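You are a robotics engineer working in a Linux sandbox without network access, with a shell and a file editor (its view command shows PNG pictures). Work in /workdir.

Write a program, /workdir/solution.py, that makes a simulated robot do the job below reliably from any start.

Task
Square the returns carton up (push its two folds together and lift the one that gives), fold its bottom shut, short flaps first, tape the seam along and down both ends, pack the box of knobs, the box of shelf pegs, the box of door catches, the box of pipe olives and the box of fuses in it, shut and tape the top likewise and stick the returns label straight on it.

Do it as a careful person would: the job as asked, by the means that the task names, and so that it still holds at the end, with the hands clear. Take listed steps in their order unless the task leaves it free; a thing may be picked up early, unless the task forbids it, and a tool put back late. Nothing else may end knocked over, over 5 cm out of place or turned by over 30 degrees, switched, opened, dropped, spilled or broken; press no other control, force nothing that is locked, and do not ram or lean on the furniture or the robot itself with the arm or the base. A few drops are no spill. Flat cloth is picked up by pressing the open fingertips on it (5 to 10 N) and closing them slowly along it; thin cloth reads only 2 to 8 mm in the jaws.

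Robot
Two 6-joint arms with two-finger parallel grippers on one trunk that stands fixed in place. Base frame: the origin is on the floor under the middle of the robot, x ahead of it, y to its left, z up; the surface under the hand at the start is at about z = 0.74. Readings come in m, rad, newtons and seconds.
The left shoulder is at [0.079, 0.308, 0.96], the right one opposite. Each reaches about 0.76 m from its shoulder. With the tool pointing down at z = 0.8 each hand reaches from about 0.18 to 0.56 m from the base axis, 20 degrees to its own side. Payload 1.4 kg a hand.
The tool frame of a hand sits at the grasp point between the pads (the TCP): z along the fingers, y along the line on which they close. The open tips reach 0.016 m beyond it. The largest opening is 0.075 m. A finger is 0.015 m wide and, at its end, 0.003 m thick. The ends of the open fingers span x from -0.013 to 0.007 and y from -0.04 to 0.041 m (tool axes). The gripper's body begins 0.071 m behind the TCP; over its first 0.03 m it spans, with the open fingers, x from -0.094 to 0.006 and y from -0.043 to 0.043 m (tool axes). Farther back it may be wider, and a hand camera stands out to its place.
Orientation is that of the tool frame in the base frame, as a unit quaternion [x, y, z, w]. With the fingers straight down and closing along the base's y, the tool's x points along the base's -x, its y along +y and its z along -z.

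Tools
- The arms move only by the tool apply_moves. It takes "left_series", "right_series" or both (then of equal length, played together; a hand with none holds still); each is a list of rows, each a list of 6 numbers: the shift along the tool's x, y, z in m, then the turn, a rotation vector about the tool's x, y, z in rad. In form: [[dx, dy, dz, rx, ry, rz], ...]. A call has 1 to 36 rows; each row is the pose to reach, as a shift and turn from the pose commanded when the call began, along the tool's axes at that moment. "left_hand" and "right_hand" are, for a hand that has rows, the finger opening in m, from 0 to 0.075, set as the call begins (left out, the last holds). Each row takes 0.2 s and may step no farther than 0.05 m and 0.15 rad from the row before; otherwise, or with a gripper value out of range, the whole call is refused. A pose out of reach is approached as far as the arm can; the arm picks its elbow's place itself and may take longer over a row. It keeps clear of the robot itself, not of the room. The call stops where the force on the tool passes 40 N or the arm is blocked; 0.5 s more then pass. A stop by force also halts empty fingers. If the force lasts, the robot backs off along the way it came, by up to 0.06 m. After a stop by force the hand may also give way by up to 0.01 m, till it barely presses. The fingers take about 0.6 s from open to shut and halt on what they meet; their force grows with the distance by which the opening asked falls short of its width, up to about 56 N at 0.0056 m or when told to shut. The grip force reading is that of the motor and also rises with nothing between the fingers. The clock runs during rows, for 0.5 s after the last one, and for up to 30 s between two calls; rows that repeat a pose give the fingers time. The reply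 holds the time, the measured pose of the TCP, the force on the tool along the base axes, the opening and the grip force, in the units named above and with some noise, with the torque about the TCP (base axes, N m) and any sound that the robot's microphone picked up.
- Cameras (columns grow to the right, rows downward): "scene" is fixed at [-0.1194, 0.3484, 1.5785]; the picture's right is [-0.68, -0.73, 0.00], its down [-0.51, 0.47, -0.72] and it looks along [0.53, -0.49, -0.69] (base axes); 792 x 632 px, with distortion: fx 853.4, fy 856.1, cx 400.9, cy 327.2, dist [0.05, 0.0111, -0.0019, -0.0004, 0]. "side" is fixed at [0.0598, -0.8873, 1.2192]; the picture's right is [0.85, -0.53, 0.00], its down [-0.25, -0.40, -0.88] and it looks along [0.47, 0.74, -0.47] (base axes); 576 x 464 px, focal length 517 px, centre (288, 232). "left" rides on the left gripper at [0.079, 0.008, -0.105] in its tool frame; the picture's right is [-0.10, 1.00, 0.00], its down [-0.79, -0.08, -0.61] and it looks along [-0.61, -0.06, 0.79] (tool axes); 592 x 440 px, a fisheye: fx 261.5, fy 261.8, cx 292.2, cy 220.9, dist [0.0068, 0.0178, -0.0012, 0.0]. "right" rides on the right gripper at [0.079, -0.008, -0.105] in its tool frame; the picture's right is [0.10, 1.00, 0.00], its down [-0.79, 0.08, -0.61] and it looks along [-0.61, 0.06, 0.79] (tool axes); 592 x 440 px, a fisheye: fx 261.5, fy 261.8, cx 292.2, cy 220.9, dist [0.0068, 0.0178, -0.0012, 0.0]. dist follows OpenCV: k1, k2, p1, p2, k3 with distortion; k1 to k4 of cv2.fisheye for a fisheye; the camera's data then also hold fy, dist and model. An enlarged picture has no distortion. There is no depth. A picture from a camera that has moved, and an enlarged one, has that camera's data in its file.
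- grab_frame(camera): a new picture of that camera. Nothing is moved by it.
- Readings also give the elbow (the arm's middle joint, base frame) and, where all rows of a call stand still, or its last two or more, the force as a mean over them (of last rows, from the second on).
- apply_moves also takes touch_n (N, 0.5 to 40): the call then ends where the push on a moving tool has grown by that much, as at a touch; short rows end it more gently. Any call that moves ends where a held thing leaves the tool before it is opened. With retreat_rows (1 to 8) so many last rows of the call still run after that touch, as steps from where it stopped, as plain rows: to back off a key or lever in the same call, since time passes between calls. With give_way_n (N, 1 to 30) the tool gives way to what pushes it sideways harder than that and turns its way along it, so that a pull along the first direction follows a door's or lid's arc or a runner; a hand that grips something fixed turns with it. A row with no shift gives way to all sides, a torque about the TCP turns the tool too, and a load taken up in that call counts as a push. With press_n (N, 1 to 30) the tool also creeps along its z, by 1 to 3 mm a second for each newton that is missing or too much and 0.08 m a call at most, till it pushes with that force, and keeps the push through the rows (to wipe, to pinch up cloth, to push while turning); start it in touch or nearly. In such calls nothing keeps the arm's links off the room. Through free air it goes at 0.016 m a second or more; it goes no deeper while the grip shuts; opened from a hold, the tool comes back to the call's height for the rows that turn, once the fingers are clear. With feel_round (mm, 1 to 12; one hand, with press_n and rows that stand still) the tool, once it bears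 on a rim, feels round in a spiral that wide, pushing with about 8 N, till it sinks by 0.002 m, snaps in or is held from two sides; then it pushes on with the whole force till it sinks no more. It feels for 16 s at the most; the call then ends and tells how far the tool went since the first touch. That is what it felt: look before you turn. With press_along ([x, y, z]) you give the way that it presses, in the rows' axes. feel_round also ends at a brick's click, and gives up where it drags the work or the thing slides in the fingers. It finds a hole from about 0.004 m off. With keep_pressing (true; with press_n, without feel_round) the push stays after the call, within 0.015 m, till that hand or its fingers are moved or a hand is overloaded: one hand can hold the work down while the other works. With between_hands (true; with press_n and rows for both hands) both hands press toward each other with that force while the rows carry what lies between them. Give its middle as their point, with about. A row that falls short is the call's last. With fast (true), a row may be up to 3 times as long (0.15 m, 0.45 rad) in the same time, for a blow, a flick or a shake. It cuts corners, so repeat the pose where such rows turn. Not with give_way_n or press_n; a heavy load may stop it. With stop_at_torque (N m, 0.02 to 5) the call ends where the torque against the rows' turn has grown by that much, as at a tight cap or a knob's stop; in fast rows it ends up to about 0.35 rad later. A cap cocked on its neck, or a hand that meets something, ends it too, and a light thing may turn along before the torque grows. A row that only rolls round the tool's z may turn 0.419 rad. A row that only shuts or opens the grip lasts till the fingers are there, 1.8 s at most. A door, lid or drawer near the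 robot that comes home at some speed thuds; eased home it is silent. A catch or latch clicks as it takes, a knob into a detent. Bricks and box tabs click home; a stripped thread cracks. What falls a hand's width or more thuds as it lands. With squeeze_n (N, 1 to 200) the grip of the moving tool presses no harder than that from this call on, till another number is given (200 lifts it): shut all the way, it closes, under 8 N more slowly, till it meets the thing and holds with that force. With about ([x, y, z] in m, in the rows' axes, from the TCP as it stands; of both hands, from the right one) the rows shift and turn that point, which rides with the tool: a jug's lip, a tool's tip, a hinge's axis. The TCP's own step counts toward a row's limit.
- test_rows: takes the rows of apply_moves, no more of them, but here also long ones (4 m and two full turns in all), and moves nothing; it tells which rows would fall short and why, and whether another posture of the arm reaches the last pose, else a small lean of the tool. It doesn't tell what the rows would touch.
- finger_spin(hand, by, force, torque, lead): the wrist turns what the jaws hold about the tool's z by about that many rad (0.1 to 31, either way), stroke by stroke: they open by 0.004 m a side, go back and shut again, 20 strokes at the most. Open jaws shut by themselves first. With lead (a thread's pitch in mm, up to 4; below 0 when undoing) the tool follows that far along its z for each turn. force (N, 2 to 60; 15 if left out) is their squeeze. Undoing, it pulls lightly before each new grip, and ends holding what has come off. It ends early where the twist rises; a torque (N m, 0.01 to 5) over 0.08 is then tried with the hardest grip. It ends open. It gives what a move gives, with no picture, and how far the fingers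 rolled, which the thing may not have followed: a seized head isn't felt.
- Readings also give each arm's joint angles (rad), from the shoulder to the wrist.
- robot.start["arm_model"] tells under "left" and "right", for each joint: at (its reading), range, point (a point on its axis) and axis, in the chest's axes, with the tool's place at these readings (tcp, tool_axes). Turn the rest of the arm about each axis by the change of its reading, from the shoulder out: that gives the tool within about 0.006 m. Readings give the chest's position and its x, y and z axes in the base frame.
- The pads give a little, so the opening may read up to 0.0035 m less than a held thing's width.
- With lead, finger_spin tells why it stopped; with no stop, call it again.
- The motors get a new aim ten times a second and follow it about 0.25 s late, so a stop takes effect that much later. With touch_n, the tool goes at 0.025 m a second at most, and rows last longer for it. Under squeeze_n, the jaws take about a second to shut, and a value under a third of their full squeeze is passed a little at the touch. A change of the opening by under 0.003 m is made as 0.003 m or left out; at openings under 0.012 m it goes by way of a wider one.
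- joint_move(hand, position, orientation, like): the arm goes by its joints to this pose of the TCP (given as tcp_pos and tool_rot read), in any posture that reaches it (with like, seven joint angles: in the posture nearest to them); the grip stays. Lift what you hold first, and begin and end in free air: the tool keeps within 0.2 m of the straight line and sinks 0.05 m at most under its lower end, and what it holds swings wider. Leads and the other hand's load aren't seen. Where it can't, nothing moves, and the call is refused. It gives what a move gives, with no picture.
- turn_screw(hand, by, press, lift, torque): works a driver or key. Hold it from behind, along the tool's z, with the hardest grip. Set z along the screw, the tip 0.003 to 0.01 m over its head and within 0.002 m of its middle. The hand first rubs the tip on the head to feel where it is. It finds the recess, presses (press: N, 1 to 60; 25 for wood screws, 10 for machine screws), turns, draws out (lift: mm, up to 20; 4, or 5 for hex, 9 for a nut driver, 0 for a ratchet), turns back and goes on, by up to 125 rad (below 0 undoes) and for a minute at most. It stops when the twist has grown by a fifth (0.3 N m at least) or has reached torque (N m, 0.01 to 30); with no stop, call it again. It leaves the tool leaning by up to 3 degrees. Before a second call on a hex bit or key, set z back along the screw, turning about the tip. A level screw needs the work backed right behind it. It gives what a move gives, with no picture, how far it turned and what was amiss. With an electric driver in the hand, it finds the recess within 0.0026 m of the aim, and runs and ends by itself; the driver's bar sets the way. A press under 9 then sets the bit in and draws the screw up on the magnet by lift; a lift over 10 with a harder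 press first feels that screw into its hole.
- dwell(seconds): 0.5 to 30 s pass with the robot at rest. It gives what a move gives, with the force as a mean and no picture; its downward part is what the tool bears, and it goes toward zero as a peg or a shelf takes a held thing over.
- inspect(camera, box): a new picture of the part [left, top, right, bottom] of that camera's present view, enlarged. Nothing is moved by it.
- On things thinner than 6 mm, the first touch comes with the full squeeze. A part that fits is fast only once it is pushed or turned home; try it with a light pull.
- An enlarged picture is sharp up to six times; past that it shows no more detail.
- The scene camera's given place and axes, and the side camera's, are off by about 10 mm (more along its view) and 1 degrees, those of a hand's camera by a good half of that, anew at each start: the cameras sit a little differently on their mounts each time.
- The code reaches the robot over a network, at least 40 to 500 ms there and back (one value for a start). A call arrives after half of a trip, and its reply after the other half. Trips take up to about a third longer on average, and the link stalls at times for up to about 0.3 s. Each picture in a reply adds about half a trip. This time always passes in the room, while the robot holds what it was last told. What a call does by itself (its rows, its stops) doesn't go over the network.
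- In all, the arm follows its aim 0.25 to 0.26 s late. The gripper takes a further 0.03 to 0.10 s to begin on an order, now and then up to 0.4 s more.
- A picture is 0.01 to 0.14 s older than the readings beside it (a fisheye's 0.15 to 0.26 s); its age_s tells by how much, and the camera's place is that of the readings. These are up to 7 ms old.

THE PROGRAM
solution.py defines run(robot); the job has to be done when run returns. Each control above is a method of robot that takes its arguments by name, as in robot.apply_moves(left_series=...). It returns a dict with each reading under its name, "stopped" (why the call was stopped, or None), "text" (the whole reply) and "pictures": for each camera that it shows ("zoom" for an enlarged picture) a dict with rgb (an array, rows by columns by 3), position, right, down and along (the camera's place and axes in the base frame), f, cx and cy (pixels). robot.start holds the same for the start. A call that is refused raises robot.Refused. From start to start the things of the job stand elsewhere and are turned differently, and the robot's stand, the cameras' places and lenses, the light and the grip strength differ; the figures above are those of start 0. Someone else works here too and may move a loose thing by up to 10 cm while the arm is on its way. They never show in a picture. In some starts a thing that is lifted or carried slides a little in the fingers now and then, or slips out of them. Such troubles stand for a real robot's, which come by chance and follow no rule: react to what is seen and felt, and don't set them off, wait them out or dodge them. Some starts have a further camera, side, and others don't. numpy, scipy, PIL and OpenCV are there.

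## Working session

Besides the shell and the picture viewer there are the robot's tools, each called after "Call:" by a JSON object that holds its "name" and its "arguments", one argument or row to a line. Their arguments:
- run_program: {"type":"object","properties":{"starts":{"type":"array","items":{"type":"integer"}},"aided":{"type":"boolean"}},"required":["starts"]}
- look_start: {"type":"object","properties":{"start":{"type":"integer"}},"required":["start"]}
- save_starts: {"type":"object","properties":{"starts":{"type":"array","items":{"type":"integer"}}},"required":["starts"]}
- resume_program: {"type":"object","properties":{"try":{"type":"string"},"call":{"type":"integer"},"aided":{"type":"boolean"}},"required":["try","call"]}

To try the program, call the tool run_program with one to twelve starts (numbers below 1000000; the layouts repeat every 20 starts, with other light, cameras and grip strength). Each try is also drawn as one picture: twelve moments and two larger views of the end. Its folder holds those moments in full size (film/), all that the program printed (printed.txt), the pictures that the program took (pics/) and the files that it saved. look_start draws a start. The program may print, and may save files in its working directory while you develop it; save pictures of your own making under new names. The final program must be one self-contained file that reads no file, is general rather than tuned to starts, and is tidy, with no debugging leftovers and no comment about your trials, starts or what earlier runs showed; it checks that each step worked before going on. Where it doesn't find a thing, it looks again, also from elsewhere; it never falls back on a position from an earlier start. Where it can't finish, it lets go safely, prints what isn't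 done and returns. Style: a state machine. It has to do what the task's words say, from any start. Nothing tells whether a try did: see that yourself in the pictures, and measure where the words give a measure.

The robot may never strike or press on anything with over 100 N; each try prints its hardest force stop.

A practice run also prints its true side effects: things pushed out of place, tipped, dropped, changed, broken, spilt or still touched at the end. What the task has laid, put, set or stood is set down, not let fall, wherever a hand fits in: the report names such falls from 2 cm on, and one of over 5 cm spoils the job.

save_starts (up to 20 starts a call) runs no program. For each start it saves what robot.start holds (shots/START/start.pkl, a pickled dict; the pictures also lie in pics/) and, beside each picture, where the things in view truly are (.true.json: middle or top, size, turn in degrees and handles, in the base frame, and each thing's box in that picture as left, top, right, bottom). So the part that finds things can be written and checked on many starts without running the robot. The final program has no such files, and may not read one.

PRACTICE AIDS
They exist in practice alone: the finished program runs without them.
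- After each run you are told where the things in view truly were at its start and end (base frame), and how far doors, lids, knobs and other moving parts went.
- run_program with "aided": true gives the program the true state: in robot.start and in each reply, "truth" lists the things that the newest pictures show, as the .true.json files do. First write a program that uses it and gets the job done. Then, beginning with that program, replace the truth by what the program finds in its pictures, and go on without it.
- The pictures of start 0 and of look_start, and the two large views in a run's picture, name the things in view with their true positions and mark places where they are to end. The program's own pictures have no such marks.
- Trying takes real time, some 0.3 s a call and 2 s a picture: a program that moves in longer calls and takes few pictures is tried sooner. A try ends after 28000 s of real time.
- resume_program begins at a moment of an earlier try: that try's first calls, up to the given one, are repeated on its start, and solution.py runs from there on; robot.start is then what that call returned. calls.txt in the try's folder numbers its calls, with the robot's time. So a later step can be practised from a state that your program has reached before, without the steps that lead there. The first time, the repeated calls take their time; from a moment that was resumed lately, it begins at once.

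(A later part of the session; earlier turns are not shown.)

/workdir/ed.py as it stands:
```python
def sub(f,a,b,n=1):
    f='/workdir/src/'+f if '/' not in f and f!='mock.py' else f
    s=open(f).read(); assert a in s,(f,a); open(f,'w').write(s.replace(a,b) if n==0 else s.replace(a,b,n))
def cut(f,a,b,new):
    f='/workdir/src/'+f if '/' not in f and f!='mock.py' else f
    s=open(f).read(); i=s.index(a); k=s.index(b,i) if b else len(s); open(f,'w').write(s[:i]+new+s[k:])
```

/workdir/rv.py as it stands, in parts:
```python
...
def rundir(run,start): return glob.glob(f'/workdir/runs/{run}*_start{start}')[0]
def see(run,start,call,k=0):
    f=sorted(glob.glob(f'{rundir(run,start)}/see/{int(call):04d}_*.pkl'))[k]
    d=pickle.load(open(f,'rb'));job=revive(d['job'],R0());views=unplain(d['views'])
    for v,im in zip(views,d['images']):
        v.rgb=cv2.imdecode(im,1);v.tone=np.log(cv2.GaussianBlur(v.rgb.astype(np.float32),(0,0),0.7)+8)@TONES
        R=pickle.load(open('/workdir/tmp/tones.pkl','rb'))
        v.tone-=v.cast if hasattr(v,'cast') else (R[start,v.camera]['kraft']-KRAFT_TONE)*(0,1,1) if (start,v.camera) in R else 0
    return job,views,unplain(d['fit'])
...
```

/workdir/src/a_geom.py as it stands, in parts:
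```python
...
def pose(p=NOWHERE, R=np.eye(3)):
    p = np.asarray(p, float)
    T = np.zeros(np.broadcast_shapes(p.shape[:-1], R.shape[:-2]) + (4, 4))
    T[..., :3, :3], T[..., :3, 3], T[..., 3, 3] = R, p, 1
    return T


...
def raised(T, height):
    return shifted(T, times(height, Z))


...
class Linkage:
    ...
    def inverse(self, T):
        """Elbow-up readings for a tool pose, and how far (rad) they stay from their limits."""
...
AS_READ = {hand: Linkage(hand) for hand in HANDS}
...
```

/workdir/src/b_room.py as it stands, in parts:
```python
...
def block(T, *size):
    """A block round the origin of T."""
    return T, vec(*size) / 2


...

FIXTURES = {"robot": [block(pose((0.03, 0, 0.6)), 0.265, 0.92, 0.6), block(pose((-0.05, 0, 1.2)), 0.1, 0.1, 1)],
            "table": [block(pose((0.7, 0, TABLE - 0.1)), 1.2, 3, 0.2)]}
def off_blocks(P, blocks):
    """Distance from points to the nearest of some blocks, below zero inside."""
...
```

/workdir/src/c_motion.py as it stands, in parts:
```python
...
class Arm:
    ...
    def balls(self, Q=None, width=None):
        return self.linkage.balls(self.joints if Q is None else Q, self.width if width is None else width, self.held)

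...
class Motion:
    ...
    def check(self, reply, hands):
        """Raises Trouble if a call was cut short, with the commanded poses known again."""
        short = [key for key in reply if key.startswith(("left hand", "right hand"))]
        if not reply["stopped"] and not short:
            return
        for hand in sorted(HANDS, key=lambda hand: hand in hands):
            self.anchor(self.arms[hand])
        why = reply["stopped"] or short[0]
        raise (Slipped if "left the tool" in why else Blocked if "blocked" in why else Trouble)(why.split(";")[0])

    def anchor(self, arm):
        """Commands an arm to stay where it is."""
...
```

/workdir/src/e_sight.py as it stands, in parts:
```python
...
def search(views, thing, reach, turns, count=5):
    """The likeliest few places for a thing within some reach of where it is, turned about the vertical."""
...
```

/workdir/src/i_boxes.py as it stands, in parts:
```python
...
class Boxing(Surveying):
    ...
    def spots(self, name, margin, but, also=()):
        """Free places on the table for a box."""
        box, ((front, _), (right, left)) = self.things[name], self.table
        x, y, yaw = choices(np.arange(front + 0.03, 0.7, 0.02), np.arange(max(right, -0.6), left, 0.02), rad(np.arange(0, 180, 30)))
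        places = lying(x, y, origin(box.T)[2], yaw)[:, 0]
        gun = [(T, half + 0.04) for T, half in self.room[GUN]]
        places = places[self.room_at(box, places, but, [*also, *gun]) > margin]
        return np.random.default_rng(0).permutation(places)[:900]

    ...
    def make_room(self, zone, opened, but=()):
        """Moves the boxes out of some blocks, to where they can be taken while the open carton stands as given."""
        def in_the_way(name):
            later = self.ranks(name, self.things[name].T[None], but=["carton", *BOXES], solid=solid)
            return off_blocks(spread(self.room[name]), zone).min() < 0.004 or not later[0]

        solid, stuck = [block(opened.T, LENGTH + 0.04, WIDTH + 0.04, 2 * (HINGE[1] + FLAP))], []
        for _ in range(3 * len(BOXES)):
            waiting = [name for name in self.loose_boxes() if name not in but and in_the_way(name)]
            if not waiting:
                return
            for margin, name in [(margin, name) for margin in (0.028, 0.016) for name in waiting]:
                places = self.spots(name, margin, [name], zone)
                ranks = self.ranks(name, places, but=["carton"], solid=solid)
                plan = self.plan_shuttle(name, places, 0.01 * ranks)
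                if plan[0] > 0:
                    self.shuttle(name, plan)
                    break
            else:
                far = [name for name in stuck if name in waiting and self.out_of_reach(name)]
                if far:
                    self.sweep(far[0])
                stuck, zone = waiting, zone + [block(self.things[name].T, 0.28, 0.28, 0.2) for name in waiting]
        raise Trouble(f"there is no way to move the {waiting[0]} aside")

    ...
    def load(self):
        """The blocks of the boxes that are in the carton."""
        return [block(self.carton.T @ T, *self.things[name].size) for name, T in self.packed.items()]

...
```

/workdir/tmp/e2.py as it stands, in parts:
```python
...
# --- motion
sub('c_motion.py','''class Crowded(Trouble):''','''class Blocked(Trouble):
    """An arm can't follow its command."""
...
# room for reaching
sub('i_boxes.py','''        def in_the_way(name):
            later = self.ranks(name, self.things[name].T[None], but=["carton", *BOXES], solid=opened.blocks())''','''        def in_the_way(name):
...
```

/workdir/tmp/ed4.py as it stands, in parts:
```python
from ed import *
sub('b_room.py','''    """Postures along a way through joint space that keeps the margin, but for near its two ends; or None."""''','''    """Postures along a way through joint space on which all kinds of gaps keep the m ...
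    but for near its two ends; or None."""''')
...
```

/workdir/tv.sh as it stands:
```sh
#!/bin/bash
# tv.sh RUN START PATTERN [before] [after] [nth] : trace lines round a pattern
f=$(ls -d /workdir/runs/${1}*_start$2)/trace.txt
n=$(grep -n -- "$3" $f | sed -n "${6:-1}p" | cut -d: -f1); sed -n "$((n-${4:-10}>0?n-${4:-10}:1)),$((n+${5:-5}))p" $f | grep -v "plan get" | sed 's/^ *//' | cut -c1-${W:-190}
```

Call:
{"name": "run_program", "arguments": {
  "starts": [233],
  "aided": true
}}

```text
start 233: the program ran to its end; ended at 170 s after 502 calls; force stops 0; side effects: none; picture: runs/072_start233/film.png
truly, at the start (base frame, m): returns carton middle [0.362, -0.171, 0.742], turned -79.0 degrees; box of knobs middle [0.525, 0.057, 0.758], turned -89.0 degrees; returns carton inside top [0.318, -0.18, 0.828], turned -79.0 degrees; box of shelf pegs middle [0.335, 0.051, 0.755], turned 55.0 degrees; box of door catches middle [0.417, 0.268, 0.757], turned 106.0 degrees; box of pipe olives middle [0.443, 0.054, 0.756], turned -95.0 degrees; box of fuses middle [0.616, 0.065, 0.754], turned -147.0 degrees; returns label middle [0.536, 0.209, 0.815], turned -112.0 degrees; returns carton left wall middle [0.355, -0.136, 0.749], turned to 2.0 degrees (shut 90.0, open 0.0); returns carton front bottom flap middle [0.27, -0.189, 0.742], turned to 0.0 degrees (shut 90.0, open 0.0); returns carton left bottom flap middle [0.267, -0.154, 0.749], turned to 0.0 degrees (shut 90.0, open 0.0); returns carton back wall middle [0.396, -0.337, 0.752], turned to 178.0 degrees (shut 90.0, open 0.0); returns carton left top flap middle [0.443, -0.118, 0.749], turned to 0.0 degrees (shut 90.0, open 0.0); returns carton front top flap middle [0.454,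 -0.152, 0.742], turned to 0.0 degrees (shut 90.0, open 0.0); returns carton back bottom flap middle [0.304, -0.356, 0.752], turned to 0.0 degrees (shut 90.0, open 0.0); returns carton right wall middle [0.403, -0.372, 0.745], turned to 2.0 degrees (shut 90.0, open 0.0)
truly, at the end (base frame, m): returns carton middle [0.362, -0.171, 0.742], turned -79.0 degrees; box of knobs middle [0.525, 0.057, 0.758], turned -89.0 degrees; returns carton inside top [0.318, -0.18, 0.828], turned -79.0 degrees; box of shelf pegs middle [0.335, 0.051, 0.755], turned 55.0 degrees; box of door catches middle [0.417, 0.268, 0.757], turned 106.0 degrees; box of pipe olives middle [0.443, 0.054, 0.756], turned -95.0 degrees; box of fuses middle [0.616, 0.065, 0.754], turned -147.0 degrees; returns label middle [0.536, 0.209, 0.815], turned -112.0 degrees; returns carton left wall middle [0.355, -0.136, 0.749], turned to 2.0 degrees (shut 90.0, open 0.0); returns carton left bottom flap middle [0.267, -0.154, 0.749], turned to 0.0 degrees (shut 90.0, open 0.0); returns carton left top flap middle [0.443, -0.118, 0.749], turned to 0.0 degrees (shut 90.0, open 0.0); returns carton front bottom flap middle [0.27, -0.189, 0.742], turned to 0.0 degrees (shut 90.0, open 0.0); returns carton front top flap middle [0.454, -0.152, 0.742], turned to 0.0 degrees (shut 90.0, open 0.0); returns carton back wall middle [0.396, -0.337, 0.752], turned to 178.0 degrees (shut 90.0, open 0.0); returns carton back bottom flap middle [0.304, -0.356, 0.752], turned to 0.0 degrees (shut 90.0, open 0.0); returns carton back top flap middle [0.488, -0.319, 0.752], turned to 0.0 degrees (shut 90.0, open 0.0)
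truly, parts that move: returns carton left wall turns from 90 (shut) to 0 (open) degrees: 2 at the start, 2 to 2 on the way, 2 at the end; returns carton front bottom flap turns from 90 (shut) to 0 (open) degrees: 0 at the start, 0 to 0 on the way, 0 at the end; returns carton left bottom flap turns from 90 (shut) to 0 (open) degrees: 0 at the start, 0 to 0 on the way, 0 at the end; returns carton back wall turns from 90 (shut) to 0 (open) degrees: 178 at the start, 178 to 178 on the way, 178 at the end; returns carton left top flap turns from 90 (shut) to 0 (open) degrees: 0 at the start, 0 to 0 on the way, 0 at the end; returns carton front top flap turns from 90 (shut) to 0 (open) degrees: 0 at the start, 0 to 0 on the way, 0 at the end; returns carton back bottom flap turns from 90 (shut) to 0 (open) degrees: 0 at the start, 0 to 0 on the way, 0 at the end; returns carton right wall turns from 90 (shut) to 0 (open) degrees: 2 at the start, 2 to 2 on the way, 2 at the end
```

```bash
cd /workdir && cat > tmp/t1.py <<'EOF'
from rv import *
out=pickle.load(open(rundir('072',233)+'/body.pkl','rb'))
import collections
print(collections.Counter(re.sub(r'[0-9.]+','#',t)[:110] for _,_,t in out).most_common(6))
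Q=np.array([q for q,_,_ in out]);bad=np.array(["body" in t and (f"row {n}:" in t or re.search(rf"to {n}\b",t) is not None or re.search(rf"\b{n}\b[^.]*body",t) is not None) for _,n,t in out]);anyb=np.array(["body" in t for _,_,t in out])
print(bad.sum(),anyb.sum());print([t[:300] for _,n,t in out if 'body' in t][:2])
P,r=AS_READ['right'].balls(Q,0.075);G=off_blocks(P,FIXTURES['robot'])-r
for lo in np.arange(0,1.7,0.1):
    m=(Q[:,0]>lo)&(Q[:,0]<=lo+.1)
    if m.any(): print(round(lo,1),m.sum(),anyb[m].sum(),'q1 bad',Q[m&anyb,1].round(2)[:9],'min good q1',Q[m&~anyb,1].min().round(2) if (m&~anyb).any() else None,'max',Q[m&~anyb,1].max().round(2) if (m&~anyb).any() else None)
EOF
./py tmp/t1.py
```

```text
[('every row is in reach', 495), ("right hand would fall short: row # (row #: the arm would meet the robot's body; short by # m and # rad; no cle", 5)]
5 5
["right hand would fall short: row 6 (row 6: the arm would meet the robot's body; short by 0.018 m and 0.14 rad; no clear posture reaches the last pose from here; it does with the tool turned by [-0.07, 0.244, 0.0] rad about the base axes)", "right hand would fall short: row 4 (row 4: the arm would meet the robot's body; short by 0.007 m and 0.035 rad; no clear posture reaches the last pose from here; it does with the tool turned by [-0.209, 0.157, -0.017] rad about the base axes)"]
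0.3 2 0 q1 bad [] min good q1 -0.16 max 0.06
0.4 2 0 q1 bad [] min good q1 0.31 max 0.52
0.5 5 0 q1 bad [] min good q1 -0.53 max 0.54
0.6 8 0 q1 bad [] min good q1 -0.57 max 0.54
0.7 19 1 q1 bad [0.26] min good q1 -0.17 max 0.83
0.8 132 0 q1 bad [] min good q1 -0.49 max 1.3
0.9 119 0 q1 bad [] min good q1 -0.28 max 1.36
1.0 98 1 q1 bad [0.56] min good q1 -0.51 max 1.34
1.1 79 1 q1 bad [0.64] min good q1 -0.35 max 1.25
1.2 32 2 q1 bad [0.67 0.93] min good q1 0.1 max 1.28
1.3 2 0 q1 bad [] min good q1 0.01 max 0.12
1.4 2 0 q1 bad [] min good q1 -0.05 max 0.23
```

```bash
cd /workdir && cat > tmp/t1.py <<'EOF'
from rv import *
out=pickle.load(open(rundir('072',233)+'/body.pkl','rb'))
Q=np.array([q for q,_,_ in out]);anyb=np.array(["body" in t for _,_,t in out])
job,v,f=see('068',233,494);a=job.arms['right']
Q=np.vstack([Q,a.linkage.inverse(raised(a.now,-0.035))[0]]);anyb=np.append(anyb,True)
P,r=AS_READ['right'].balls(Q,0.075);G=off_blocks(P,FIXTURES['robot'])-r
for i in np.flatnonzero(anyb):
    k=3+np.argmin(G[i,3:]);print(i,Q[i].round(2),'ball',k,P[i,k].round(3),r[k],G[i,k].round(3),'cam',P[i,20].round(3),out[i][2][28:100] if i<500 else '')
k=3+np.argmin(G[:,3:],1);g=G[:,3:].min(1)
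for i in np.argsort(g)[:28]: print(int(anyb[i]),k[i],P[i,k[i]].round(3),g[i].round(3),end=' | ')
EOF
./py tmp/t1.py; grep -n "HAND_BALLS" -A3 src/a_geom.py | head -8
```

```text
41 [ 1.12  0.64  1.88  0.58  0.04 -1.52] ball 22 [0.187 0.031 0.85 ] 0.02 0.004 cam [0.282 0.007 0.877]  row 6 (row 6: the arm would meet the robot's body; short by 0.018 m and
76 [ 1.22  0.67  1.85  0.26  0.16 -0.5 ] ball 25 [0.182 0.113 0.821] 0.018 0.001 cam [0.224 0.034 0.863]  row 4 (row 4: the arm would meet the robot's body; short by 0.007 m and
173 [ 1.29  0.93  1.3   0.55  0.21 -0.88] ball 22 [0.184 0.206 0.864] 0.02 0.001 cam [0.25  0.132 0.887]  row 4 (row 4: the arm would meet the robot's body; short by 0.018 m and
349 [ 1.1   0.56  1.86  0.72  0.01 -1.55] ball 22 [0.186 0.018 0.881] 0.02 0.004 cam [ 0.283 -0.004  0.904]  row 7 (row 7: the arm would meet the robot's body; short by 0.013 m and
472 [ 0.77  0.26  2.66 -0.31 -0.47 -1.29] ball 25 [ 0.19  -0.079  0.828] 0.018 0.009 cam [ 0.27  -0.135  0.846]  row 6 (row 6: the arm would meet the robot's body; short by 0.009 m and
500 [ 1.22  1.    0.99  1.01 -0.   -0.92] ball 25 [0.192 0.166 0.87 ] 0.018 0.011 cam [0.269 0.126 0.917] 
0 18 [0.106 0.109 0.922] 0.0 | 0 18 [ 0.185 -0.198  0.885] 0.0 | 0 33 [ 0.172 -0.013  0.902] 0.0 | 0 29 [0.179 0.028 0.874] 0.0 | 0 18 [ 0.182 -0.08   0.911] 0.001 | 0 18 [ 0.185 -0.119  0.887] 0.001 | 1 22 [0.184 0.206 0.864] 0.001 | 1 25 [0.182 0.113 0.821] 0.001 | 0 18 [0.186 0.137 0.861] 0.001 | 0 12 [ 0.198 -0.015  0.935] 0.002 | 0 25 [ 0.183 -0.01   0.871] 0.002 | 0 18 [0.187 0.046 0.901] 0.003 | 0 29 [0.181 0.05  0.897] 0.003 | 0 18 [0.175 0.014 0.921] 0.003 | 0 18 [ 0.187 -0.172  0.904] 0.003 | 0 33 [ 0.175 -0.136  0.895] 0.003 | 0 25 [ 0.158 -0.024  0.921] 0.003 | 0 22 [0.186 0.091 0.896] 0.004 | 0 35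 [0.173 0.038 0.794] 0.004 | 1 22 [0.186 0.018 0.881] 0.004 | 0 22 [0.169 0.032 0.923] 0.004 | 0 25 [0.179 0.049 0.915] 0.004 | 0 29 [0.183 0.134 0.884] 0.004 | 1 22 [0.187 0.031 0.85 ] 0.004 | 0 22 [0.188 0.054 0.888] 0.005 | 0 15 [0.198 0.029 0.922] 0.005 | 0 27 [ 0.177 -0.104  0.912] 0.005 | 0 18 [ 0.117 -0.033  0.927] 0.005 | 201:HAND_BALLS = np.array([(-0.044, 0, -0.166, 0.036), (-0.044, 0, -0.128, 0.034), (-0.044, 0, -0.092, 0.036),
202-                       (0.085, 0, -0.115, 0.022), (0.05, 0, -0.11, 0.011), (0.02, 0, -0.105, 0.011)]
203-                      + [(x, y, -0.083, 0.02) for x in (-0.076, -0.012) for y in (-0.026, 0.026)])
204-FINGER_BALLS = np.repeat([(-0.052, 0.01, -0.056, 0.018), (-0.032, 0.008, -0.036, 0.014), (-0.01, 0.01, -0.052, 0.016),
--
304:        tool = np.vstack([HAND_BALLS, fingers, held])
305-        middles = [np.stack([shoulder + (elbow - shoulder) * s for s in np.linspace(0, 1, 6)], -2),
306-                   all_at(forearm, FOREARM_BALLS[:, :3]),
```

```bash
cd /workdir && cat > tmp/e.py <<'EOF'
from ed import *
sub('b_room.py',"block(pose((0.03, 0, 0.6)), 0.265, 0.92, 0.6)","block(pose((0.035, 0, 0.6)), 0.273, 0.92, 0.6)")
sub('c_motion.py',"""        why = reply["stopped"] or short[0]
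""","""        why = reply["stopped"] or short[0]
        if "robot's body" in reply["text"]:
            self.room["robot"] = [(T, half + 0.01) for T, half in self.room["robot"]]
""")
sub('i_boxes.py',"np.arange(max(right, -0.6), left, 0.02)","np.arange(max(right + 0.06, -0.86), left, 0.02)")
sub('i_boxes.py',"for margin in (0.028, 0.016) for name in waiting]","for margin in (0.028, 0.016, 0.009) for name in waiting]")
EOF
./py tmp/e.py; cat src/k_tape.py
```

```text
# ----------------------------------------------------------------------------
# Taping. The right hand draws the gun over the carton from its +x end to its -x end, the handle leading,
# while the left hand holds the flaps and the carton down.
# ----------------------------------------------------------------------------
AT_END, ON_TOP, DOWN_THE_END = END + ROLLER, LID + ROLLER, LID - 0.052
HOLDING, STEADYING, BRACED = vec(2, 0, -15), vec(0, -2.5, -13), vec(-2, -1.5, -14)


def handle_grip(place, lean, side, cant=0.0):
    """The tool in the gun's frame, leaning toward the roller and canted round the handle.
    Its camera is on the roller's side, or (-1) on the other."""
    R = rot(X, cant) @ axes(vec(np.sin(lean), 0, -np.cos(lean)), x=times(side, X))
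    return pose(vec(place, HANDLE[1], 0.008 * np.abs(cant) - 0.002), R)


HANDLE_OPENING = 0.054
WORKING_GRIP = handle_grip(-0.19, rad(22), 1)


def gun_at(carton, x, z, tilt):
    """The gun with its roller at a place in the plane of the seam, its handle raised by some angle (degrees)."""
    ahead = vec(np.cos(rad(tilt)), 0, -np.sin(rad(tilt)))
    side = vec(np.sin(rad(tilt)), 0, np.cos(rad(tilt)))
    return carton.T @ pose(vec(x, 0, z), columns(ahead, side, np.cross(ahead, side)))


def gun_way(first, last):
    """Places, tilts and pushes of the gun: up the first end, along the top, over the edge, down the other end,
    the cut, and away."""
    x = vec(AT_END, AT_END, 0.075, 0, ROLLER - END, -END, -AT_END - 0.012, -AT_END, -AT_END, -AT_END - 0.03)
    z = vec(DOWN_THE_END, LID, *[ON_TOP] * 3, ON_TOP + 0.008, ON_TOP, *[DOWN_THE_END] * 3)
    tilt = vec(first, first, first - 20, (first + last) / 2 - 10, last + 10, last, last, last, 60, 55)
    return x, z, tilt, vec((-6, -6, 0, 0, 0, 0, 0, 6, 5, 0), 0, (0, 0, -7, -7, -7, 0, 0, 0, 0, 0))


class Taping(Folding):
    def rate_handle(self, poses):
        """How well the right hand can come down on the lying gun in each of some poses."""
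        return self.rate("right", chained(over(poses, 0.07), poses), HANDLE_OPENING, ("table", GUN), gripped=self.room["table"])

    def shift_gun(self, places, worth):
        """Takes the gun to the best of some places, or part of the way there: close over the table, or,
        if only a canted hand reaches it, along the table in a grip too light to roll it."""
        def way(place, share):
            return between(gun.T @ pose(HANDLE), place @ pose(HANDLE), share) @ pose(-HANDLE)

        gun, arm, shares, stages = self.things[GUN], self.arms["right"], vec(1, 0.65, 0.35), vec(0.25, 0.5, 0.75)
        keep = np.argsort(-worth)[:150]
        places, worth = way(places[keep, None], shares).reshape(-1, 4, 4), (worth[keep, None] - 0.1 * (1 - shares)).ravel()
        room = self.room_at(gun, way(places[:, None], np.append(stages, 1)).reshape(-1, 4, 4), [GUN]).reshape(-1, 4).min(1)
        free = room > min(self.room_at(gun, gun.T[None], [GUN])[0] - 0.004, 0.004)
        places, worth = places[free], worth[free]
        place, lean, side, cant = choices((-0.195, -0.235, -0.275), rad([-34, -22, -10, 0, 10, 22, 34, 46]), (1, -1),
                                          rad([0, -12, -28, -42, -54, 12, 28, 42]))
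        grips = handle_grip(place, lean, side, cant)
        picks = self.rate_handle(gun.T @ grips)
        picks[gaps_of(arm.balls(arm.linkage.inverse(gun.T @ grips[:, 0])[0], 0.02), [], gripped=gun.bounds()) < -0.008] = -1
        ease = 1.5 * np.minimum(picks, 0.016) + (0.2 * place - 0.04 * np.abs(cant) - 0.015 * np.abs(lean))[:, 0] + self.whim(len(picks))
        plans = [(-1,)]
        for i in [i for i in np.argsort(-ease) if picks[i] > 0.003 and len(places)]:
            room = np.minimum(self.rate_handle(places[:, None] @ grips[i]),
                              self.rate("right", way(places[:, None], stages) @ grips[i], 0.02, ("table", GUN)))
            score = np.where(room > 0.003, ease[i] + np.minimum(room, 0.014) + worth + 1, -1)
            if score.max() > 0:
                plans.append((score.max(), i, np.argmax(score)))
            if len(plans) > 10:
                break
        _, i, k = plans[best(np.array([plan[0] for plan in plans]), "shift the gun")]
        note("  gun to", origin(places[k]).round(3), deg(yaw_of(axis(places[k], 0))).round(), worth[k].round(3), picks[i].round(3), place[i], deg(lean[i]), side[i], deg(cant[i]))  # DEV
        dragged = abs(cant[i, 0]) > rad(20)
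        self.grasp("right", GUN, grips[i, 0], HANDLE_OPENING, squeeze=18 if dragged else None)
        gun = self.things[GUN]
        poses = way(places[k], np.linspace(0, 1, 9)) @ grips[i, 0]
        if dragged:
            arm.weight = 0.0
            self.move({"right": Path(poses, 2 * unit(origin(poses[-1]) - origin(poses[0])), NOWHERE)}, speed=0.06, turn=0.35, hold=1)
        else:
            self.move({"right": raised(poses, 0.012)}, speed=0.08, turn=0.5, hold=1)
        self.leave("right", places[k], HANDLE_OPENING)

    def gun_places(self, reach, turns):
        """Free places for the gun round the one where it was found, and how far they are from that."""
        line = np.linspace(-reach, reach, 15 if reach > 0.03 else 5)
        dx, dy, turn = choices(line, line, turns)
        middle = self.taken_from.get(GUN, self.things[GUN].T) @ pose(GUN_MIDDLE)
        places = (shifted(middle, vec(dx, dy, 0)) @ pose(R=rot(Z, turn)) @ pose(-GUN_MIDDLE))[:, 0]
        zone = [block(site, LENGTH + 0.3, WIDTH + 0.15, 0.3) for site in (self.bottom_site, self.top_site) if reach > 0.03]
        free = self.room_at(self.things[GUN], places, [GUN], zone) > 0.015
        return places[free], (np.hypot(dx, dy) + 0.08 * np.abs(turn))[free, 0]

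    def resting_places(self):
        """Places where the gun can be taken and laid down in the working grip."""
        places, far = self.gun_places(0.22, rad(np.arange(0, 101, 10)))
        room = self.rate_handle(places[:, None] @ WORKING_GRIP)
        return places[room > 0.008], (np.minimum(room, 0.018) - 0.1 * far)[room > 0.008]

    def take_gun(self):
        for _ in range(4):
            if self.rate_handle(self.things[GUN].T @ WORKING_GRIP[None, None])[0] < 0.004:
                self.shift_gun(*self.resting_places())
        self.pick("right", GUN, WORKING_GRIP, HANDLE_OPENING)

    def lay_gun(self):
        places, worth = self.resting_places()
        self.put("right", places[best(worth + 1, "lay the gun down")], HANDLE_OPENING)

    def stow_gun(self):
        """Puts the gun back as it was found."""
        for _ in range(5):
            distance, angle = gap(self.things[GUN].T @ pose(GUN_MIDDLE), self.taken_from[GUN] @ pose(GUN_MIDDLE))
            if distance < 0.026 and angle < rad(14):
                return
            places, far = self.gun_places(0.014, rad([-8, -4, 0, 4, 8]))
            self.shift_gun(places, -0.6 * far)
        raise Trouble("the gun isn't back in its place")

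    def plan_taping(self, carton):
        """The gun's tilts at the two ends, and the left hand's holds: across the seam, beside it, and behind the gun.
        The last has to be near the middle, or the gun would spin the carton round it."""
        shut, right, left = carton.folded(range(4), SHUT), self.arms["right"], self.arms["left"]
        balls = Gun().balls()
        held = np.column_stack([at(inv(WORKING_GRIP), balls[:, :3]), balls[:, 3]])
        first, last = choices((95, 100, 105, 110), (20, 25, 30, 35))
        x, z, tilt, push = gun_way(first[:, 0], last[:, 0])
        poses = gun_at(carton, x, z, tilt) @ WORKING_GRIP
        wrench = Path(poses, np.tile(along(carton.T, push), (len(poses), 1)), origin(inv(WORKING_GRIP))).wrench.reshape(len(poses), -1, 6)
        room = self.rate("right", poses, 0.02, ["carton", GUN], touched=shut.blocks(), held=held, wrench=wrench)
        k = int(np.argmax(np.minimum(room, 0.015) - 0.0002 * (np.abs(first - 105) + np.abs(last - 30))[:, 0]))
        postures = right.bearing(poses[k], wrench[k])
        (middles, radii), (commanded, _) = (right.linkage.balls(Q, 0.02, held) for Q in postures)

        def hold(poses, width, force, stages, cost, **exempt):
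            """The robot keeps the arms apart as they are commanded, which is well ahead of where they press."""
            other = middles[stages].reshape(-1, 3), np.tile(radii, len(middles[stages]))
            wrench = np.append(along(carton.T, force), NOWHERE)
            room = np.minimum(self.rate("left", chained(raised(poses, 0.073), poses), width, ["carton", GUN], other=other, **exempt),
                              self.rate("left", poses, width, list(self.room), wrench=wrench))
            told = left.bearing(poses[:, 0], wrench)[1]
            strain = left.strain(poses[:, 0], told)
            room, fine = np.minimum(room, 0.1 - 0.095 * strain), room > -0.01
            told_other = commanded[stages, :FINGERS.stop].reshape(-1, 3), np.tile(radii[:FINGERS.stop], len(middles[stages]))
            for Q in (told[fine], left.linkage.inverse(raised(poses[fine, 0], 0.035))[0]):
                P, sizes = left.balls(Q)
                room[fine] = np.minimum(room[fine], off_balls(P[:, :BODY.start], sizes[:BODY.start], *told_other) - 0.023)
            i = int(np.argmax(2 * np.minimum(room, 0.016) - 0.014 * strain - cost[:, 0] + self.whim(len(cost))))
            return room[i], inv(carton.T) @ poses[i, 0]

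        x, lean, tip, turn, face = choices((-0.01, -0.03, -0.05, -0.07), rad(np.arange(0, 46, 5)), rad([-8, 0, 8]), rad([-15, 0, 15]), (0, math.pi))
        across = hold(carton.T @ tip_at(vec(x, 0, LID), rot(X, tip) @ aimed(turn, lean, face)), OPEN, 1.2 * HOLDING, slice(3),
                      0.05 * np.abs(x + 0.03) + 0.02 * np.abs(tip) + 0.015 * np.abs(turn), gripped=shut.blocks())
        x, yaw, lean, roll = choices((-0.1, -0.08, -0.06, -0.04, -0.02), rad(np.arange(-130, -19, 10)),
                                     rad(np.arange(30, 73, 7)), rad(np.arange(-180, 180, 30)))
        beside = hold(tip_at(at(carton.T, vec(x, 0.064, LID)), aimed(yaw, lean, roll)), 0, STEADYING, slice(2, 7),
                      0.1 * np.abs(x + 0.04), touched=shut.blocks())
        x, y, yaw, lean, roll = choices((-0.07, -0.05, -0.03), (0.012, 0.03, 0.048), rad(np.arange(-140, -59, 10)),
                                        rad(np.arange(35, 71, 7)), rad(np.arange(-180, 180, 30)))
        behind = hold(tip_at(at(carton.T, vec(x, y, LID)), aimed(yaw, lean, roll)), 0, BRACED, slice(6, None),
                      0.15 * np.abs(x + 0.03) + 0.4 * y, touched=shut.blocks())
        rooms, holds = zip(across, beside, behind)
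        note("  taping", first[k], last[k], room[k].round(3), *(f"| {r:.3f} {at(T, TIP)[:2].round(3)} {axis(T, 2).round(2)}" for r, T in zip(rooms, holds)))  # DEV
        return min(room[k], *rooms), (first[k, 0], last[k, 0]), holds

    def set_for_taping(self):
        """Where the arms have little room for taping the carton, draws it to a place at the site where they have more."""
        self.watch()
        for _ in range(2):
            room = self.plan_taping(self.carton)[0]
            if room > (0.01, 0.005)[self.tries[self.state] % 2] and gap(self.carton.T, self.set_at(self.site).T)[0] < 0.05:
                return
            goals = [self.set_at(nudged(self.site, vec(x, -0.004, 0, 0, 0, rad(turn))))
                     for x, turn in ((0.004, 1), (0.014, 4), (-0.01, -1), (0.025, 6))]
            rooms = np.array([self.plan_taping(goal)[0] for goal in goals]) - 0.001 * np.arange(len(goals))
            if rooms.max() < min(room + 0.003, 0.01):
                return
            self.draw_to(goals[np.argmax(rooms)])

    def hold_flaps(self, hold):
        """Presses both long flaps down with the open left hand, then narrows it to the seam."""
        self.travel({"left": raised(self.carton.T @ hold, 0.072)}, {"left": OPEN}, margin=0.015)
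        self.confirm_carton(["left"])
        T, push = self.carton.T @ hold, along(self.carton.T, HOLDING)
        self.move({"left": raised(T, 0.066)})
        self.settle("left")
        self.move({"left": Path(raised(T, vec(0.045, 0.02, 0)), times(vec(0.13, 0.67, 1.2), push))}, speed=0.06)
        if self.off_course("left")[2] > 0.018:
            raise Trouble("the flaps haven't gone down")
        self.eyes.expect(self.carton.folded(range(4), SHUT), carton_doubt(0.006, 0.04, 0.03, dict.fromkeys(LONG, 0.05)))
        self.watch(["left"])
        aside = abs(at(inv(self.carton.T) @ self.arms["left"].now, TIP)[1])
        note("  hold aside", round(aside, 4))  # DEV
        if aside > 0.016:
            raise Trouble("the left hand has slid off the seam")
        self.move({"left": Path(T, push)}, grip={"left": 0.028 + 1.6 * aside}, hold=3)
        self.eyes.expect(self.carton.folded(range(4), SHUT), carton_doubt(0.004, 0.03, 0.02))

    def gauge_gun(self):
        """Looks at the gun in the hand, for where its roller is."""
        name, grip, width = self.holding["right"]
        tool = self.arms["right"].now
        gun = HeldGun(tool, grip)
        views = self.views(corners(gun.bounds()))
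        for view in views:
            view.screen = view.screen[:-len(self.arms["right"].held)]
        fit = self.eyes.refine(gun, views, vec(0.003, 0.001, 0.003, 0.01, 0.05, 0.01), self.screens(), starts=(30, 4, 1))
        self.show("gauge", views, fit)  # DEV
        note("  roller in hand off by", (1000 * at(inv(gun.T), origin(fit.thing.T))).round(1))  # DEV
        if fit.share < 0.25:
            raise Slipped("the gun has slipped in the hand")
        if fit.share > 0.4:
            self.holding["right"] = name, inv(fit.thing.T) @ tool, width

    def roller(self):
        """Where the gun's roller is, in the carton's frame."""
        p = origin(inv(self.carton.T) @ self.arms["right"].now @ inv(self.holding["right"][1]))
        note("    roller", (1000 * p).round(), self.heard.count("rip"), "snap" in self.heard)  # DEV
        return p

    def draw(self, x, z, tilt, push=NOWHERE, speed=0.04, lead=NOWHERE, brace=None, hold=0):
        """Takes the roller through some places with some push, and has the left hand change its own to brace."""
        grip = self.holding["right"][1]
        poses = shifted(gun_at(self.carton, np.atleast_1d(x), z, np.asarray(tilt, float)) @ grip, along(self.carton.T, lead))
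        paths = {"right": Path(poses, along(self.carton.T, push), origin(inv(grip)))}
        if brace is not None:
            paths["left"] = Path(self.arms["left"].goal, along(self.carton.T, brace))
        self.move(paths, speed, 0.45, hold=hold)
        self.check_hold("right")

    def roll_end(self, end, start, stop, tilt, brace):
        """Rolls up or down an end of the carton; again, if the roller slips over the edge or too little tape
        is heard to come off. Gives the roller's distance along the carton."""
        for attempt, force in enumerate((6, 6.5, 7)):
            self.heard = []
            self.draw(end * (AT_END + 0.012), start, tilt, speed=0.06)
            self.settle("right")
            self.draw(end * (AT_END - 0.006), start, tilt)
            x, lead = self.roller()[0], NOWHERE
            for share in (0.5, 1):
                self.draw(x, start, tilt, -end * share * force * X, 0.08, lead, brace)
                there = self.roller()
                lead = -min(2 * max(there[2] - start, 0), 0.025) * Z
                if abs(there[0] - x) > 0.02:
                    start -= 0.005 * (start > stop)
                    break
            else:
                self.draw(x, stop, tilt, -end * force * X, lead=lead * (start < stop), hold=1)
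                there = self.roller()
                if abs(there[0] - x) < 0.02 and (self.heard.count("rip") >= 2 or attempt):
                    return x
            clear = there[2] + 0.012 * (there[2] > LID)
            self.draw(vec(there[0], end * (AT_END + 0.012)), clear, tilt, speed=0.08)
            self.eyes.loosen(carton_doubt(0.005, 0.05))
            self.watch(["left"])
        raise Trouble("the roller doesn't stay on the carton's end")

    def roll_top(self, start, places, z, tilts, lead=NOWHERE):
        """Presses the roller on the seam, rolls it from place to place, steering by where it has got to,
        and eases it off."""
        self.draw(start, z, np.interp(start, *tilts), vec(-1, 0, -8), 0.08, lead * Y, hold=1)
        for x in places:
            self.draw(x, z, np.interp(x, *tilts), -7.5 * Z, 0.05, lead)
            there = self.roller()
            lead = np.clip(lead + (vec(x, 0, 0) - there) * (0.8, 0.6, 0), -0.02, 0.02)
            if abs(there[0] - x) > 0.045 or abs(there[1]) > 0.03 or there[2] < z - 0.025:
                raise Trouble("the roller has left the seam")
        self.draw(there[0], z, np.interp(x, *tilts), speed=0.08)
        return lead

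    def start_strip(self, first, on_top):
        """Tapes up the first end and over the edge. Gives the roller's height on the top, and its lead there."""
        self.gauge_gun()
        self.watch()
        x = self.roll_end(1, DOWN_THE_END, LID - 0.012, first, HOLDING + 0.5 * X)
        self.draw(x, self.roller()[2], first, speed=0.08, brace=HOLDING - X)
        self.heard = []
        self.draw(vec(x + 0.004, x, END - 0.012), vec(LID, LID + 0.026, LID + 0.022), first - vec(0, 5, 10), speed=0.06)
        self.settle("right")
        self.draw(END - 0.012, ON_TOP - 0.006, first - 10)
        z = min(self.roller()[2], ON_TOP - 0.002)
        lead = self.roll_top(END - 0.012, (0.085, 0.062), z, on_top)
        if "rip" not in self.heard:
            raise Trouble("no tape comes off on the seam")
        return z, lead

    def tape(self):
        """One strip: up the first end, along the seam, down the other end, and the cut."""
        self.set_for_taping()
        self.take_gun()
        score, (first, last), (across, beside, behind) = self.plan_taping(self.carton)
        best(np.array([score + 0.006]), "tape the carton where it stands")
        xs, zs, tilts, _ = gun_way(first, last)
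        self.approach("right", gun_at(self.carton, xs[:3] + vec(0.035, 0, 0), zs[:3], tilts[:3]) @ WORKING_GRIP, margin=0.018)
        self.check_hold("right")
        unheld, on_top = self.carton, (xs[4:0:-1], tilts[4:0:-1])
        try:
            self.hold_flaps(across)
            z, lead = self.start_strip(first, on_top)
        except Trouble:
            self.eyes.expect(unheld.placed(self.carton.T), carton_doubt(0.004, 0.03))
            raise
        self.shift_hold(beside)
        self.roll_top(self.roller()[0] + 0.005, (0.025, -0.015, -0.055, -0.085, -0.1, xs[4]), z, on_top, lead)
        self.draw(xs[5:7], z + vec(0.008, 0), last, speed=0.06)
        self.shift_hold(behind)
        x = self.roll_end(-1, z - 0.023, DOWN_THE_END, last, BRACED)
        self.cut(x)
        self.taped = self.state
        self.draw(x - vec(0, 0.03), DOWN_THE_END, 55, speed=0.08, brace=STEADYING)
        self.lift_left()
        self.travel({"left": PARKED["left"]})
        self.draw(x - 0.035, LID + 0.04, 55, speed=0.12)
        self.lay_gun()

    def lift_left(self):
        T = self.arms["left"].now
        self.move({"left": chained(T, raised(T, 0.055))}, speed=0.12)

    def shift_hold(self, hold):
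        """Takes the left hand off the carton and presses it down elsewhere with a fingertip."""
        self.lift_left()
        self.travel({"left": raised(self.carton.T @ hold, 0.035)}, {"left": 0}, margin=0.012)
        self.eyes.loosen(carton_doubt(0.004, 0.04, flaps=dict.fromkeys(LONG, 0.06)))
        self.watch(["left"])
        T = self.carton.T @ hold
        self.move({"left": Path(chained(raised(T, 0.02), T, T), times(vec(0, 0, 1), along(self.carton.T, STEADYING)))}, speed=0.08)

    def cut(self, x):
        """Tilts the gun against the end till its blade is heard to part the tape."""
        self.heard = []
        for tilt, force in ((45, 4), (56, 5), (66, 6), (75, 6)):
            there = self.roller()[0]
            if "snap" in self.heard:
                return
            if there > x + 0.03:
                raise Trouble("the roller has slipped off the carton's end")
            self.draw(there, DOWN_THE_END, tilt, force * X, speed=0.05)

    def taped_share(self, line, hand, normal):
        """How much of a line on the carton shows tape: it has another colour than the card beside it, or a glare."""
        P = at(self.carton.T, line[:, None, None] + times([(-0.01, -0.014, -0.037, -0.046), (0.01, 0.014, 0.037, 0.046)], Y) + 0.002 * normal)
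        self.face(hand, P[::4, 0, 0], along(self.carton.T, normal), 0.7)
        view = self.eyes.take(hand)
        tones, seen = view.sample(P, self.carton.blocks())
        more = tones[:, :, :2].mean(2) - tones[:, :, 2:].mean(2)
        more[..., 0] = 0.5 * np.maximum(more[..., 0], 0)
        seen = seen.all(2)
        shown = (norm(more) * seen).sum(1) > 0.06 * seen.sum(1)
        note("  tape", "".join("?" if not s.any() else str(int(np.clip(30 * m[s].mean(), 0, 9))) for m, s in zip(norm(more), seen)))  # DEV
        im = view.rgb.copy(); [cv2.circle(im, tuple(p.round().astype(int).tolist()), 1, (0, 255, 0), -1) for p in view.project(P[::3]).reshape(-1, 2)]; cv2.imwrite(f"see/{self.calls():04d}_tape.jpg", im[:, :, ::-1])  # DEV
        return shown[seen.any(1)].mean() if seen.any() else 0.0

    def check_tape(self):
        self.stand_back()
        self.eyes.loosen(carton_doubt(0.006, 0.05, flaps=dict.fromkeys(LONG, 0.04)))
        self.watch()
        if self.least(LONG) < 70:
            return False
        self.eyes.carton = self.carton.folded(range(4), SHUT)
        down = LID - np.arange(0.006, 0.034, 0.003)
        return (self.taped_share(vec(np.arange(0.006 - END, END - 0.005, 0.004), 0, LID), "right", Z) > 0.92
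                and self.taped_share(vec(END, 0, down), "right", X) > 0.75
                and self.taped_share(vec(-END, 0, down), "left", -X) > 0.75)
```

```bash
cd /workdir && W=190 ./tv.sh 068 224 "TROUBLE TOP_TAPE" 14 16 | sed 's/share \([0-9.]*\).* p \[/\1 [/'
```

```text
taping [105] [30] 0.019 | 0.029 [-0.07 -0.  ] [ 0.42 -0.   -0.91] | 0.019 [-0.08   0.064] [ 0.78 -0.54 -0.31] | 0.011 [-0.07  0.03] [ 0.77 -0.54 -0.34]
[699] t=894.3 r p=[468,-447,939] e=[0,0,0] a=0 F=[-1,2,-1] w=54
[701] t=898.1 r p=[413,-714,837] e=[0,0,2] a=1 F=[-2,4,0] w=54
see confirm tape gun [703] sc+ri 0.95 [ 0.472 -0.688  0.769] yaw 13.0 TRUE [0.478, -0.681, 0.769] 13.0 0
[704] t=899.5 r p=[416,-713,807] e=[-3,0,1] a=0 F=[0,0,1] w=54
[705] t=900.5 r p=[420,-712,804] e=[2,1,-2] a=0 F=[-1,3,1] w=54
[706] t=901.8 r p=[427,-707,766] e=[1,3,-1] a=0 F=[-2,3,1] w=54
[707] t=902.8 r p=[426,-709,765] e=[-1,2,-2] a=1 F=[-1,4,1] w=54
[708] t=903.8 r p=[427,-712,766] e=[1,-1,-1] a=0 F=[1,0,0] w=54
[709] t=905.5 r p=[428,-712,767] e=[1,-2,0] a=0 F=[0,0,1] w=22/53
[710] t=906.7 r p=[419,-709,808] e=[2,4,-8] a=1 F=[-1,2,-5] w=22/53
taping [105] [30] 0.018 | 0.029 [-0.07 -0.  ] [ 0.42 -0.   -0.91] | 0.018 [-0.1    0.064] [ 0.78 -0.54 -0.31] | 0.004 [-0.07  0.03] [ 0.73 -0.51 -0.45]
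plan tape the carton where it stands: 0.0097 (1 of 1)
[712] t=910.1 r p=[410,-742,897] e=[0,0,0] a=0 F=[0,0,0] w=0 | stopped: stopped in row 5 (right hand): the held thing left the tool; the commanded pose is now the measured one
!!! TROUBLE TOP_TAPE stopped in row 5 (right hand): the held thing left the tool
[715] t=912.6 l p=[368,55,1047] e=[0,0,0] a=0 F=[1,1,0] w=0 r p=[441,-721,915] e=[8,0,11] a=3 F=[-1,2,-1] w=0
[716] t=913.8 l p=[368,55,1047] e=[0,0,0] a=0 F=[0,-1,0] w=0
[717] t=915.6 r p=[441,-722,916] e=[8,-1,12] a=3 F=[0,1,-1] w=0
[719] t=917.4 r p=[446,-664,887] e=[0,-1,1] a=1 F=[-3,3,-1] w=0
see find tape gun [721] sc+ri 0.75 [ 0.457 -0.725  0.769] yaw 18.0 TRUE [0.459, -0.718, 0.769] 16.0 0
=== TOP_TAPE call 721 t=917.4 real 2441
[723] t=921.7 l p=[407,7,996] e=[-1,1,0] a=0 F=[1,0,1] w=0 r p=[448,-218,964] e=[-1,-1,-1] a=1 F=[2,-1,1] w=0
see watch [726] sc+le+ri 0.94 [ 0.46  -0.15   0.793] wall [ 0.391 -0.202  0.793] yaw -54.8 up 1.00 corner 91 flaps [98, 50, 94, 49] TRUE [0.538, -0.095, 0
=== TOP_TAPE call 726 t=921.7 real 2451
see watch [729] sc+le+ri 0.95 [ 0.46  -0.15   0.793] wall [ 0.391 -0.202  0.793] yaw -54.8 up 1.00 corner 91 flaps [98, 50, 95, 49] TRUE [0.538, -0.095, 0
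taping [105] [30] 0.019 | 0.017 [-0.05 -0.  ] [ 0.5  -0.   -0.87] | 0.015 [-0.08   0.064] [ 0.78 -0.55 -0.31] | 0.011 [-0.07  0.03] [ 0.73 -0.51 -0.45]
plan shift the gun: 0.9990 (10 of 11)
gun to [ 0.612 -0.622  0.769] 27.0 0.007 0.019 [-0.195] [0.] [1] [-12.]
[731] t=928.8 r p=[406,-742,839] e=[2,-3,2] a=1 F=[-2,4,0] w=54
see confirm tape gun [733] sc+ri 0.83 [ 0.455 -0.726  0.769] yaw 15.7 TRUE [0.459, -0.718, 0.769] 16.0 0
[734] t=930.3 r p=[404,-744,811] e=[1,-1,3] a=0 F=[1,-2,1] w=54
```

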